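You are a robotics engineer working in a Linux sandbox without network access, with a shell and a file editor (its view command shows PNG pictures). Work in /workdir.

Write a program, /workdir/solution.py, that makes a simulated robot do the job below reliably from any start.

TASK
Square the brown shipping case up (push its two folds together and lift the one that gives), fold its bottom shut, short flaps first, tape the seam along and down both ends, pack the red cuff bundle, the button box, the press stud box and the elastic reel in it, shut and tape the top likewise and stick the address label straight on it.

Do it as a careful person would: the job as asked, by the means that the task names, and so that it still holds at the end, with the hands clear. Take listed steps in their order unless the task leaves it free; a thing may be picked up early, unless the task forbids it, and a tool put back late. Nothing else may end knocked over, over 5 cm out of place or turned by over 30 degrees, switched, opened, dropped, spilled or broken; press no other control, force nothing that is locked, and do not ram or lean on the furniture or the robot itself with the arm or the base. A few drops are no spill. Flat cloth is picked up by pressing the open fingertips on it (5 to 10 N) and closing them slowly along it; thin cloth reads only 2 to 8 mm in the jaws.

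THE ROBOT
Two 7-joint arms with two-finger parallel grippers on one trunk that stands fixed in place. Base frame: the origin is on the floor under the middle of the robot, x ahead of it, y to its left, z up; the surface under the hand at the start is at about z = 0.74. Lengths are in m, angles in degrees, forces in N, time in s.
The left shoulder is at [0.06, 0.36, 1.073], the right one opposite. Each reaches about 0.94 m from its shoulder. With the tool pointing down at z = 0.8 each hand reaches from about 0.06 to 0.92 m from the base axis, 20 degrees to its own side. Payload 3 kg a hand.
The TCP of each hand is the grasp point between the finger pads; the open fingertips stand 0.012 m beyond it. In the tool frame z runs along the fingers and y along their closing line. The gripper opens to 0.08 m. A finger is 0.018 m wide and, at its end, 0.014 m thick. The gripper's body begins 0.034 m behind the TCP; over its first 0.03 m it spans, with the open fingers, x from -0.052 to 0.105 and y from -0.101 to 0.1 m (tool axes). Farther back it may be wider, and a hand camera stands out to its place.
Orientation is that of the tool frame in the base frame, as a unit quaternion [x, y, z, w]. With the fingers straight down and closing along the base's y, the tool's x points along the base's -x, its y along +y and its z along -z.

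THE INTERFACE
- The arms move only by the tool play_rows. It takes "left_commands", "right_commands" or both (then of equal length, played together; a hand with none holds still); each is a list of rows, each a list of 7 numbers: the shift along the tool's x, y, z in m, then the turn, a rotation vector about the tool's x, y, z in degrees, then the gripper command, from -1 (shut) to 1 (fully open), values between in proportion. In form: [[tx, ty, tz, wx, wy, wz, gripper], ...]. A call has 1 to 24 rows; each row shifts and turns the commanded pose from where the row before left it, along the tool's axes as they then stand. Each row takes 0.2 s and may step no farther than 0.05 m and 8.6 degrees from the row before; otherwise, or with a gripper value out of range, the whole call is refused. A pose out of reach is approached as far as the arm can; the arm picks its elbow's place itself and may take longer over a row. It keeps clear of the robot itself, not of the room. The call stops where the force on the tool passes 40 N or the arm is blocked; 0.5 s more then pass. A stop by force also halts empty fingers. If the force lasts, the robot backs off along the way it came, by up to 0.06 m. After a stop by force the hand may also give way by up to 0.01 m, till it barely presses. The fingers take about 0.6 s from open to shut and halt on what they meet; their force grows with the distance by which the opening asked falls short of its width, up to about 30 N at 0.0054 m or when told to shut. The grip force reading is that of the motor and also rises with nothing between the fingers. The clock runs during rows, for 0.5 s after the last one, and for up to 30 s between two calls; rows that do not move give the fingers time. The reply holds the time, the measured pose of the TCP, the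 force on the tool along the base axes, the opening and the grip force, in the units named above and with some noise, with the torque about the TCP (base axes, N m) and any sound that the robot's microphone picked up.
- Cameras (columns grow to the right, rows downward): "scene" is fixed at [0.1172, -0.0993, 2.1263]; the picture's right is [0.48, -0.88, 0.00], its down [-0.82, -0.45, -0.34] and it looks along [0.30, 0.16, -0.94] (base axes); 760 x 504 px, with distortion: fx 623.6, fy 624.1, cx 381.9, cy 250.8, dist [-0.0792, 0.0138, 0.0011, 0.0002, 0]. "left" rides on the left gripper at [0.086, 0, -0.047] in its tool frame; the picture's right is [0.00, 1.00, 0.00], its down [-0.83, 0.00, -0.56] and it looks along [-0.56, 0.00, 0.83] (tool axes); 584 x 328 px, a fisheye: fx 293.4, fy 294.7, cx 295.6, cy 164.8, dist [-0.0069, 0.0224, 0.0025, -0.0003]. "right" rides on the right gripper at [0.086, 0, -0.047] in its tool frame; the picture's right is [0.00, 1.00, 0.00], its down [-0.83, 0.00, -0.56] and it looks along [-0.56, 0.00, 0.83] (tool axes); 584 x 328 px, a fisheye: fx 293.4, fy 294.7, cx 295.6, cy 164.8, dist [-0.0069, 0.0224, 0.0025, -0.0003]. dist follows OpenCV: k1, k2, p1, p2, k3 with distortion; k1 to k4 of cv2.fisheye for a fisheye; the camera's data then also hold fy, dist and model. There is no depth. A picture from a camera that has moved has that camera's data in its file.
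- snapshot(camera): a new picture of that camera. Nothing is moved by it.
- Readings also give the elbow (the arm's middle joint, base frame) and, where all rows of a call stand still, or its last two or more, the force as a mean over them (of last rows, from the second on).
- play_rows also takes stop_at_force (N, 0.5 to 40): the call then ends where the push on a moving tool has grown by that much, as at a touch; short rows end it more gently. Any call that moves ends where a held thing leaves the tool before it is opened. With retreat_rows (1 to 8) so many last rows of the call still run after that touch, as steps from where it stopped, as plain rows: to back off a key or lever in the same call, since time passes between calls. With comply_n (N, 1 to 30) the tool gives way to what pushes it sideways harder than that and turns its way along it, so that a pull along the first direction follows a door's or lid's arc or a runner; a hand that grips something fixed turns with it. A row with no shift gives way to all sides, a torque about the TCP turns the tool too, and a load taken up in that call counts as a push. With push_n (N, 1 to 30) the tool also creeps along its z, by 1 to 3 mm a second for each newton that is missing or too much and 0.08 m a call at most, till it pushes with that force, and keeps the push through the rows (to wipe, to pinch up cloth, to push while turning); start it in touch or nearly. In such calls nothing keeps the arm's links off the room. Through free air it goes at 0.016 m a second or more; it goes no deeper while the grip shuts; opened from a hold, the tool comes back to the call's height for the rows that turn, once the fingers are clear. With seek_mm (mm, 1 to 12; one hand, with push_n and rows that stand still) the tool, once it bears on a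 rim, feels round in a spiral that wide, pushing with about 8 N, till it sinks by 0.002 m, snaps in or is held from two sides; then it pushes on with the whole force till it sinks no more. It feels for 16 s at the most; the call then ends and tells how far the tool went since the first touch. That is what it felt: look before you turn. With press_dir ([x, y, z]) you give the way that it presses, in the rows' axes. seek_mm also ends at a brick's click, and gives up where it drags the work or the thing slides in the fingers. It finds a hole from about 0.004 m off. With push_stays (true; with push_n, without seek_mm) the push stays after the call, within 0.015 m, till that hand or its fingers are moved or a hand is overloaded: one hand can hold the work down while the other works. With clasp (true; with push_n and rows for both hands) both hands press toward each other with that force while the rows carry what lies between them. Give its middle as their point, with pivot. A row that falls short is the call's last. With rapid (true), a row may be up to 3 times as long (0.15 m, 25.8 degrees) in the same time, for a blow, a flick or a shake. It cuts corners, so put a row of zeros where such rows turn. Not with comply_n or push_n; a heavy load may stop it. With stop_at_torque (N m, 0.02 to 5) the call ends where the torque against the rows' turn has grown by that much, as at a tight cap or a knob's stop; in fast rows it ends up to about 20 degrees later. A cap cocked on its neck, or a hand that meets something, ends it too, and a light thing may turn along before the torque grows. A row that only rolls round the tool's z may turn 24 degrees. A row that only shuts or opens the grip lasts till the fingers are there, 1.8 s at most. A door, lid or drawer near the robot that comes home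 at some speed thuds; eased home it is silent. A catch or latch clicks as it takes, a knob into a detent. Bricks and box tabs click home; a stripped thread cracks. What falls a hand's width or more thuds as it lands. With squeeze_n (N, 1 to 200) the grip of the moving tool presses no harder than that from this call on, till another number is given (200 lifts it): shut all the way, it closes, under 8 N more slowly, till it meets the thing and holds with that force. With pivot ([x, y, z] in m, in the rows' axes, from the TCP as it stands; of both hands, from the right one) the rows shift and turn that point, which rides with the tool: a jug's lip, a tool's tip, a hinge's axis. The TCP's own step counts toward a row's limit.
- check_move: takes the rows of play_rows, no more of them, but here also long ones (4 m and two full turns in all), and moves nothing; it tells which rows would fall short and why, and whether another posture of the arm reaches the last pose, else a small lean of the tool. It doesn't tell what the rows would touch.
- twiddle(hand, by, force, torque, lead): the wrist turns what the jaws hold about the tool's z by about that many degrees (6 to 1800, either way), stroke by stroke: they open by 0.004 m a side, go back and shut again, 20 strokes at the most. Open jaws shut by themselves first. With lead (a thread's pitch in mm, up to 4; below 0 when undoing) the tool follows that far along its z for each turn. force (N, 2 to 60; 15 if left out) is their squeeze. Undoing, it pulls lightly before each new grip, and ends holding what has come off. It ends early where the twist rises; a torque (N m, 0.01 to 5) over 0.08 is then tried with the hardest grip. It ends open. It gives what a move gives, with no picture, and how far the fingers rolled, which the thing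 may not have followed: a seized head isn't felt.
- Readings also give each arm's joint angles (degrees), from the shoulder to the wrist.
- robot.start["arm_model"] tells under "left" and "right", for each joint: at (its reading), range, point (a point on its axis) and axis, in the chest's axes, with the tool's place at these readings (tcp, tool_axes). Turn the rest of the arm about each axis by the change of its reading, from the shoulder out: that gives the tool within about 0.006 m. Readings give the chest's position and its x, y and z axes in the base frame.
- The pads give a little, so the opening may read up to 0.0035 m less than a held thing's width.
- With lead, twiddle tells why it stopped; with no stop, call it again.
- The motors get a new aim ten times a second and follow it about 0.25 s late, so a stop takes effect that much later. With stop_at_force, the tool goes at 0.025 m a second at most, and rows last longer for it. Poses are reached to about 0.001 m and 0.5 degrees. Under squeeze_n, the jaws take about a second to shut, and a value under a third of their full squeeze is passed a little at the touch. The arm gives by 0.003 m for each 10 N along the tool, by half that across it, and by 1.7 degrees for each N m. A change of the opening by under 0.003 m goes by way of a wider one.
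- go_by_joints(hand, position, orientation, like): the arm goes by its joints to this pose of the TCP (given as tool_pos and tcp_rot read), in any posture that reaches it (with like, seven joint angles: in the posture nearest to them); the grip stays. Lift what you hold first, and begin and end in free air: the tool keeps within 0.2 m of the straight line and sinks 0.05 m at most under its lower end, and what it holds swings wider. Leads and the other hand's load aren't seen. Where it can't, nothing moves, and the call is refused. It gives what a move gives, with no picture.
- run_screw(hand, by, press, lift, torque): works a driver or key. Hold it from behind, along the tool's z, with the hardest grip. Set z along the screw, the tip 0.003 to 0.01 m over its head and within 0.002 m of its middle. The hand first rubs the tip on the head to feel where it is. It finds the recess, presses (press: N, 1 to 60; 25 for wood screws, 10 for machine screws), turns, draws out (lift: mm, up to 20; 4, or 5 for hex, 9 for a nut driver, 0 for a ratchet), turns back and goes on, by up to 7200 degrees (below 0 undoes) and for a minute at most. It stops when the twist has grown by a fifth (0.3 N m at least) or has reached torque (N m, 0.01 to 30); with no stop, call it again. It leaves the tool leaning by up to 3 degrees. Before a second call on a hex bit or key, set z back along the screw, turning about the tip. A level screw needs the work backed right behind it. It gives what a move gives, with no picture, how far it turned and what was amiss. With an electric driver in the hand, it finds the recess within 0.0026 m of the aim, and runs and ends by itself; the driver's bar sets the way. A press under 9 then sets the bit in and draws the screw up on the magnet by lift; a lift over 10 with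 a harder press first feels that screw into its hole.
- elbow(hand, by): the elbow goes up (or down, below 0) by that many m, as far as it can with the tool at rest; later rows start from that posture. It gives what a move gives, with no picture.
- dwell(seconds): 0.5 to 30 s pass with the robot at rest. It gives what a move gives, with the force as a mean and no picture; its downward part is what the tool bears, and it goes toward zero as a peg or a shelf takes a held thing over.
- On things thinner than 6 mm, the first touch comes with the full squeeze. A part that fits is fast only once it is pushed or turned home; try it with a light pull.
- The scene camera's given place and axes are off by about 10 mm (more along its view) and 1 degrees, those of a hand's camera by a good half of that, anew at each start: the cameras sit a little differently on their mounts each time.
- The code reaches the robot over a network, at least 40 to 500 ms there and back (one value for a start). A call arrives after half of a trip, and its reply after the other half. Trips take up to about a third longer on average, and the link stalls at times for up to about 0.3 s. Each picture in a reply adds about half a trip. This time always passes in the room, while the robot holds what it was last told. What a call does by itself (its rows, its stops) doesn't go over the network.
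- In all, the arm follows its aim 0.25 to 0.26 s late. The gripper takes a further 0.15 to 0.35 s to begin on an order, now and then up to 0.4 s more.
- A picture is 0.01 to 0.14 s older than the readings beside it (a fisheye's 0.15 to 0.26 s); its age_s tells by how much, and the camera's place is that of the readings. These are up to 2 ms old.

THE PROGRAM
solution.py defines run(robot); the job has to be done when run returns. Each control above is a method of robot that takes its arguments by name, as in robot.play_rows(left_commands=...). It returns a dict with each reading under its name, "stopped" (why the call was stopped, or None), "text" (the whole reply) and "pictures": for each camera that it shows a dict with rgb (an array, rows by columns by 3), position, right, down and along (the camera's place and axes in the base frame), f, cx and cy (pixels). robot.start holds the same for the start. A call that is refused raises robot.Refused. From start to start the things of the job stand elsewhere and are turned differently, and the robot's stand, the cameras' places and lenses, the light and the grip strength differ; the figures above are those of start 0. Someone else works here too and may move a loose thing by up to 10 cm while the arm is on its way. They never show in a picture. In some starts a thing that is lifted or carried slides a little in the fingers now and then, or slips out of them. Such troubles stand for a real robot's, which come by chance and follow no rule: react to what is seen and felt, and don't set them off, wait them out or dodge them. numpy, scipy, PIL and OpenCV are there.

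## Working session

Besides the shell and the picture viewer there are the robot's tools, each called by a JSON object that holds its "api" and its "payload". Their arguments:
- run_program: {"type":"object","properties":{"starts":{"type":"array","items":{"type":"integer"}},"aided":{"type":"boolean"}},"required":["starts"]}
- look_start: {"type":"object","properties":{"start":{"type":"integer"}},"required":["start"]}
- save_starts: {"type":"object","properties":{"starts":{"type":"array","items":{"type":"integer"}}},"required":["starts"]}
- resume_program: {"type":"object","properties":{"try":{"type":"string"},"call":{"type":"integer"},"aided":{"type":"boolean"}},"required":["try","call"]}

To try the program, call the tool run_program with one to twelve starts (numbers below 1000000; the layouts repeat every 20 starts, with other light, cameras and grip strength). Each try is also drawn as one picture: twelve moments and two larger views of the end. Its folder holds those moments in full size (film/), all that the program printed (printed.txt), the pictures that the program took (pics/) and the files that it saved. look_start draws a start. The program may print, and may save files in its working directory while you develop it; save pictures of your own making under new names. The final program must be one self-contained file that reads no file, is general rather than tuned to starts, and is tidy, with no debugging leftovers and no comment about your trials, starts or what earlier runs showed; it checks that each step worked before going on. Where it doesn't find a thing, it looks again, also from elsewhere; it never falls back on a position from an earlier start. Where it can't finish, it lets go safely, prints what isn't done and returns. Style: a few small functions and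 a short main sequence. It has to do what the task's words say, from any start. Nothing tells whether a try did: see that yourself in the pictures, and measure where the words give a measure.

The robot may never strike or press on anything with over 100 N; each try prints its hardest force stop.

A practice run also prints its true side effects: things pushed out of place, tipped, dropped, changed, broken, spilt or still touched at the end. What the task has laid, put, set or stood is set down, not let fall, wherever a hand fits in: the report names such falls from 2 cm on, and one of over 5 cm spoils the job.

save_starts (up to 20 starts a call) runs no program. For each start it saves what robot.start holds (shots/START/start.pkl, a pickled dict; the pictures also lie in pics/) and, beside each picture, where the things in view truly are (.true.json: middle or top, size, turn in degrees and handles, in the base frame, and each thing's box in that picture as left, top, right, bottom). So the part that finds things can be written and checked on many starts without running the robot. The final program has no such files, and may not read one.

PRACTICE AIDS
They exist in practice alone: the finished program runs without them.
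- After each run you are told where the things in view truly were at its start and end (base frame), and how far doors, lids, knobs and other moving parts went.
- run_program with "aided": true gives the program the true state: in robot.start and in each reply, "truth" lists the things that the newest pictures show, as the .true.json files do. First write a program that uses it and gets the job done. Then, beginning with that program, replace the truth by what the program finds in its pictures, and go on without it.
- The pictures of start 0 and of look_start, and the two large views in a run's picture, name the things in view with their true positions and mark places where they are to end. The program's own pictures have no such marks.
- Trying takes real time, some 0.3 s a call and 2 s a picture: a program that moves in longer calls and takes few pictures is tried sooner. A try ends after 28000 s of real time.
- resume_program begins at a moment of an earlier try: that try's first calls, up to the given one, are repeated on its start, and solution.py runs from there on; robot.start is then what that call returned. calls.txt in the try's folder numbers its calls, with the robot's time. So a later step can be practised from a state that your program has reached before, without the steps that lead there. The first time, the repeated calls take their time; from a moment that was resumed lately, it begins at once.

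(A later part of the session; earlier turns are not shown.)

View /tmp/m.png

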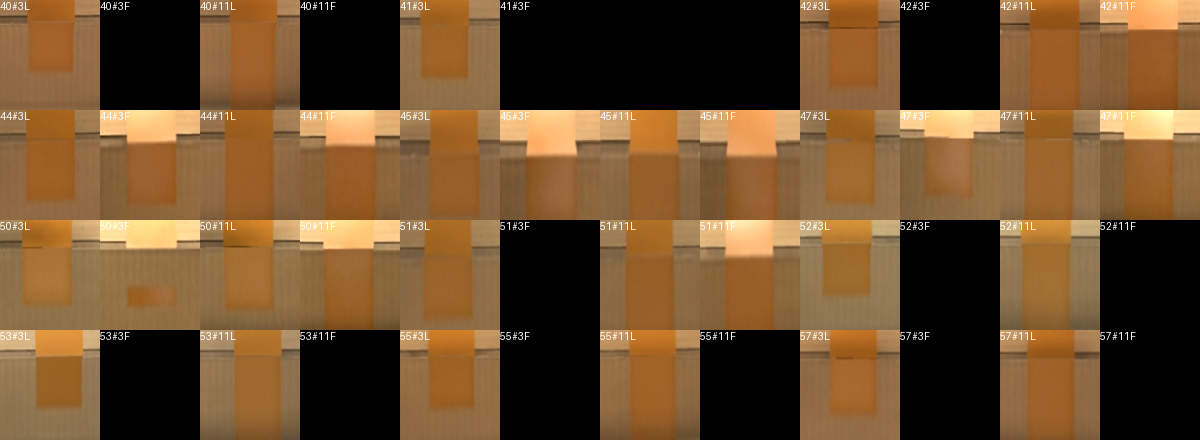

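```bash
cd /workdir; sed -n '/#3/,/#4/p' runs/056_start150/log.txt | grep "roll\|end view"; n=$(grep -m1 "roll \[ 0" runs/056_start150/log.txt | awk '{print $NF}'); ./show 056_start150 $((n-5)) $((n+16)) 200; for r in 053 054 055 056; do grep -H "roll \[ 0.     6.    -0.01  -0.002\]" runs/${r}_*/log.txt | grep -v "'rip'" ; done; sed -n '/#3/,/#4/p' runs/056_start157/log.txt | grep "roll\|end view\|TROU"
```

```text
    roll [ 0.     6.    -0.05  -0.002] 0 [] call 179
    roll [ 0.     6.    -0.05  -0.002] 1.5 ['rip'] call 180
    roll [ 0.     6.    -0.05  -0.002] 2.5 [] call 181
    roll [ 0.     6.    -0.01  -0.002] 5.5 [] call 182
    roll [ 0.     6.    -0.01   0.004]  [] call 183
    roll [90.     7.    -0.1    0.006]  [] call 184
    roll [90.     7.    -0.04  -0.008]  ['rip', 'rip'] call 190
    roll [90.     7.     0.102 -0.008]  ['rip', 'rip', 'rip', 'rip', 'rip'] call 200
    roll [90.     7.     0.104  0.001]  [] call 201
    roll [180.     82.      0.015   0.007]  [] call 203
    roll [180.     82.      0.054  -0.011]  ['rip'] call 212
    roll [180.     82.      0.06   -0.011]  [] call 213
    roll [180.     82.      0.066  -0.011]  [] call 214
    roll [180.     50.      0.066  -0.01 ]  [] call 215
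    roll [180.     43.      0.066  -0.011]  [] call 216
    roll [180.     42.2     0.066  -0.014]  [] call 217
    roll [180.     41.4     0.066  -0.017]  [] call 218
    roll [180.     40.6     0.066  -0.02 ]  [] call 219
    roll [180.     42.      0.05    0.025]  [] call 220
  end view 236
  end view 241
174 397s hold:1466 l [.517 .015 .992] F[-.6 .3 . ] T.02 g.0798 m43
175 398s wait:501 l [.517 .015 .992] F[.2 .3 . ] T.03 g.0798 m43 r [.742 .015 1.066] F[-.4 .3 -4.5] T.13 g.0221 m49
176 402s press:511 l [.515 .014 .935] F[-.6 -1.3 11.6] T.09 g.0785 m41
177 403s press:517 l [.515 .014 .933] F[-1.1 . 15.1] T.08 g.0783 m41
178 404s press:517 l [.515 .014 .933] F[-1.3 .8 18.5] T.18 g.0783 m42
179 406s roll:1456<<genexpr>:1475 r [.722 .015 1.067] F[ 2.9 . -3.6] T.37 g.0221 m54
180 407s roll:1456<<genexpr>:1475 r [.722 .015 1.067] F[ 3.4 .4 -4. ] T.56 g.022 m54 heard: rip
181 407s roll:1456 r [.722 .015 1.067] F[ 4.2 -1.1 -3.9] T.56 g.0221 m54
182 410s roll:1456 r [.721 .015 1.107] F[ 3.3 .4 -2.1] T.52 g.0235 m54
183 411s roll:1456 r [.726 .017 1.106] F[-.3 .1 -4.7] T.14 g.0222 m52
184 413s roll:1456 r [.692 .018 1.134] F[ .2 -.3 -4. ] T.14 g.0222 m60
185 414s wait:501 l [.515 .014 .933] F[-1.9 .1 18.1] T.14 g.0782 m42 r [.693 .018 1.134] F[ .4 .2 -3.3] T.11 g.0222 m60
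186 416s press:511 r [.693 .017 1.129] F[-.1 -.5 -4.2] T.13 g.0222 m60
187 417s press:517 r [.693 .018 1.126] F[ .6 .1 -4.7] T.13 g.0222 m60
188 418s press:517 r [.693 .017 1.123] F[ . 1.2 -1.9] T.12 g.0222 m60
189 420s press:517 r [.693 .017 1.123] F[.4 .3 4.6] T.15 g.0222 m60 heard: snap, rip
190 423s roll:1456 r [.633 .022 1.123] F[ 1.9 -.2 5.5] T.14 g.0222 m64 heard: rip, rip
191 425s change_hold:1485 l [.515 .016 .954] F[-.3 .8 -1.1] T.04 g.0798 m42
192 428s change_hold:1487 l [.588 .082 .992] F[ .5 .3 -.2] T.05 g.0798 m54
193 429s hold:1466 l [.589 .081 .947] F[-.3 -.6 -.2] T.02 g.0798 m53
194 430s wait:501 l [.589 .081 .947] F[ .5 -.6 -.4] T.04 g.0798 m53 r [.633 .022 1.123] F[.3 .3 6. ] T.10 g.0222 m64
195 432s press:511 l [.59 .081 .934] F[-.8 -1.7 2.1] T.05 g.0797 m53
runs/056_start150/log.txt:    roll [ 0.     6.    -0.01  -0.002] 5.5 [] call 182
    roll [ 0.     6.    -0.05  -0.002] 0 [] call 188
    roll [ 0.     6.    -0.05  -0.002] 1.5 ['rip'] call 189
    roll [ 0.     6.    -0.05  -0.002] 2.5 [] call 190
    roll [ 0.     6.    -0.01  -0.002] 5.5 ['rip'] call 191
    roll [ 0.     6.    -0.01   0.004]  [] call 192
    roll [90.     7.    -0.1    0.006]  [] call 193
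    roll [90.     7.    -0.04  -0.008]  ['rip', 'rip'] call 199
    roll [90.     7.     0.102 -0.008]  ['rip', 'rip', 'rip', 'rip', 'rip'] call 208
    roll [90.     7.     0.104  0.001]  [] call 209
    roll [180.     82.      0.015   0.007]  [] call 211
    roll [180.     82.      0.054  -0.007]  [] call 217
    roll [180.     82.      0.06   -0.007]  [] call 218
    roll [180.     82.      0.066  -0.007]  [] call 219
    roll [180.     50.      0.066  -0.006]  [] call 220
    roll [180.     43.      0.066  -0.007]  [] call 221
    roll [180.     42.2     0.066  -0.01 ]  ['snap'] call 222
    roll [180.     42.      0.05    0.025]  [] call 223
TROUBLE Trying to tape the bottom: the tape did not go down the end ['tape:1408', 'tape_seam:1436', 'last_end:1520', 'check:26'] call 233
    roll [ 0.     6.    -0.05  -0.002] 0 [] call 277
    roll [ 0.     6.    -0.05  -0.002] 1.5 ['rip'] call 278
    roll [ 0.     6.    -0.05  -0.002] 2.5 [] call 279
    roll [ 0.     6.    -0.01  -0.002] 5.5 ['rip'] call 280
    roll [ 0.     6.    -0.01   0.004]  [] call 281
    roll [90.     7.    -0.1    0.006]  [] call 282
    roll [90.     7.    -0.04  -0.009]  ['rip', 'rip'] call 289
    roll [90.     7.     0.102 -0.009]  ['rip', 'rip', 'rip', 'rip', 'rip'] call 299
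    roll [90.     7.     0.104 -0.   ]  [] call 300
    roll [180.     82.      0.015   0.007]  [] call 302
    roll [180.     82.      0.054  -0.011]  ['rip'] call 311
    roll [180.     82.      0.06   -0.011]  [] call 312
    roll [180.     82.      0.066  -0.011]  [] call 313
    roll [180.     50.      0.066  -0.01 ]  [] call 314
    roll [180.     43.      0.066  -0.011]  [] call 315
    roll [180.     42.2     0.066  -0.014]  ['snap'] call 316
    roll [180.     42.      0.05    0.025]  [] call 317
  end view 333
  no end view a pose was out of reach
```

```bash
cd /workdir && ls && wc -l src/*.py
```

```text
aik.py
an.py
dev
ed.py
jo
k1.py
k2.py
k3.py
k4.py
k5.py
k6.py
lay.py
layouts.pkl
lg
mk
mock
mock_a.txt
mock_b.txt
mont.py
pic.py
pics
runs
shots
show
solution.py
src
src_048
src_050
src_053
src_054
src_055
start0
t_c2.py
t_c3.py
t_c73.py
t_cal.py
t_case.py
t_col.py
t_e2.py
t_edge.py
t_ends.py
t_find.py
t_gun.py
t_hold.py
t_l1.py
t_l2.py
t_lay.py
t_meet.py
t_mock.py
t_p2.py
t_p3.py
t_plan.py
t_q6.py
t_reach.py
t_reel.py
t_ref.py
t_rolls.py
t_see.py
t_still.py
t_tail.py
tr.py
v
   93 src/a_geo.py
  278 src/b_see.py
  209 src/c_arms.py
  233 src/d_ways.py
   85 src/e_plan.py
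  224 src/f_bench.py
  583 src/g_job.py
  124 src/z_dev.py
 1829 total
```

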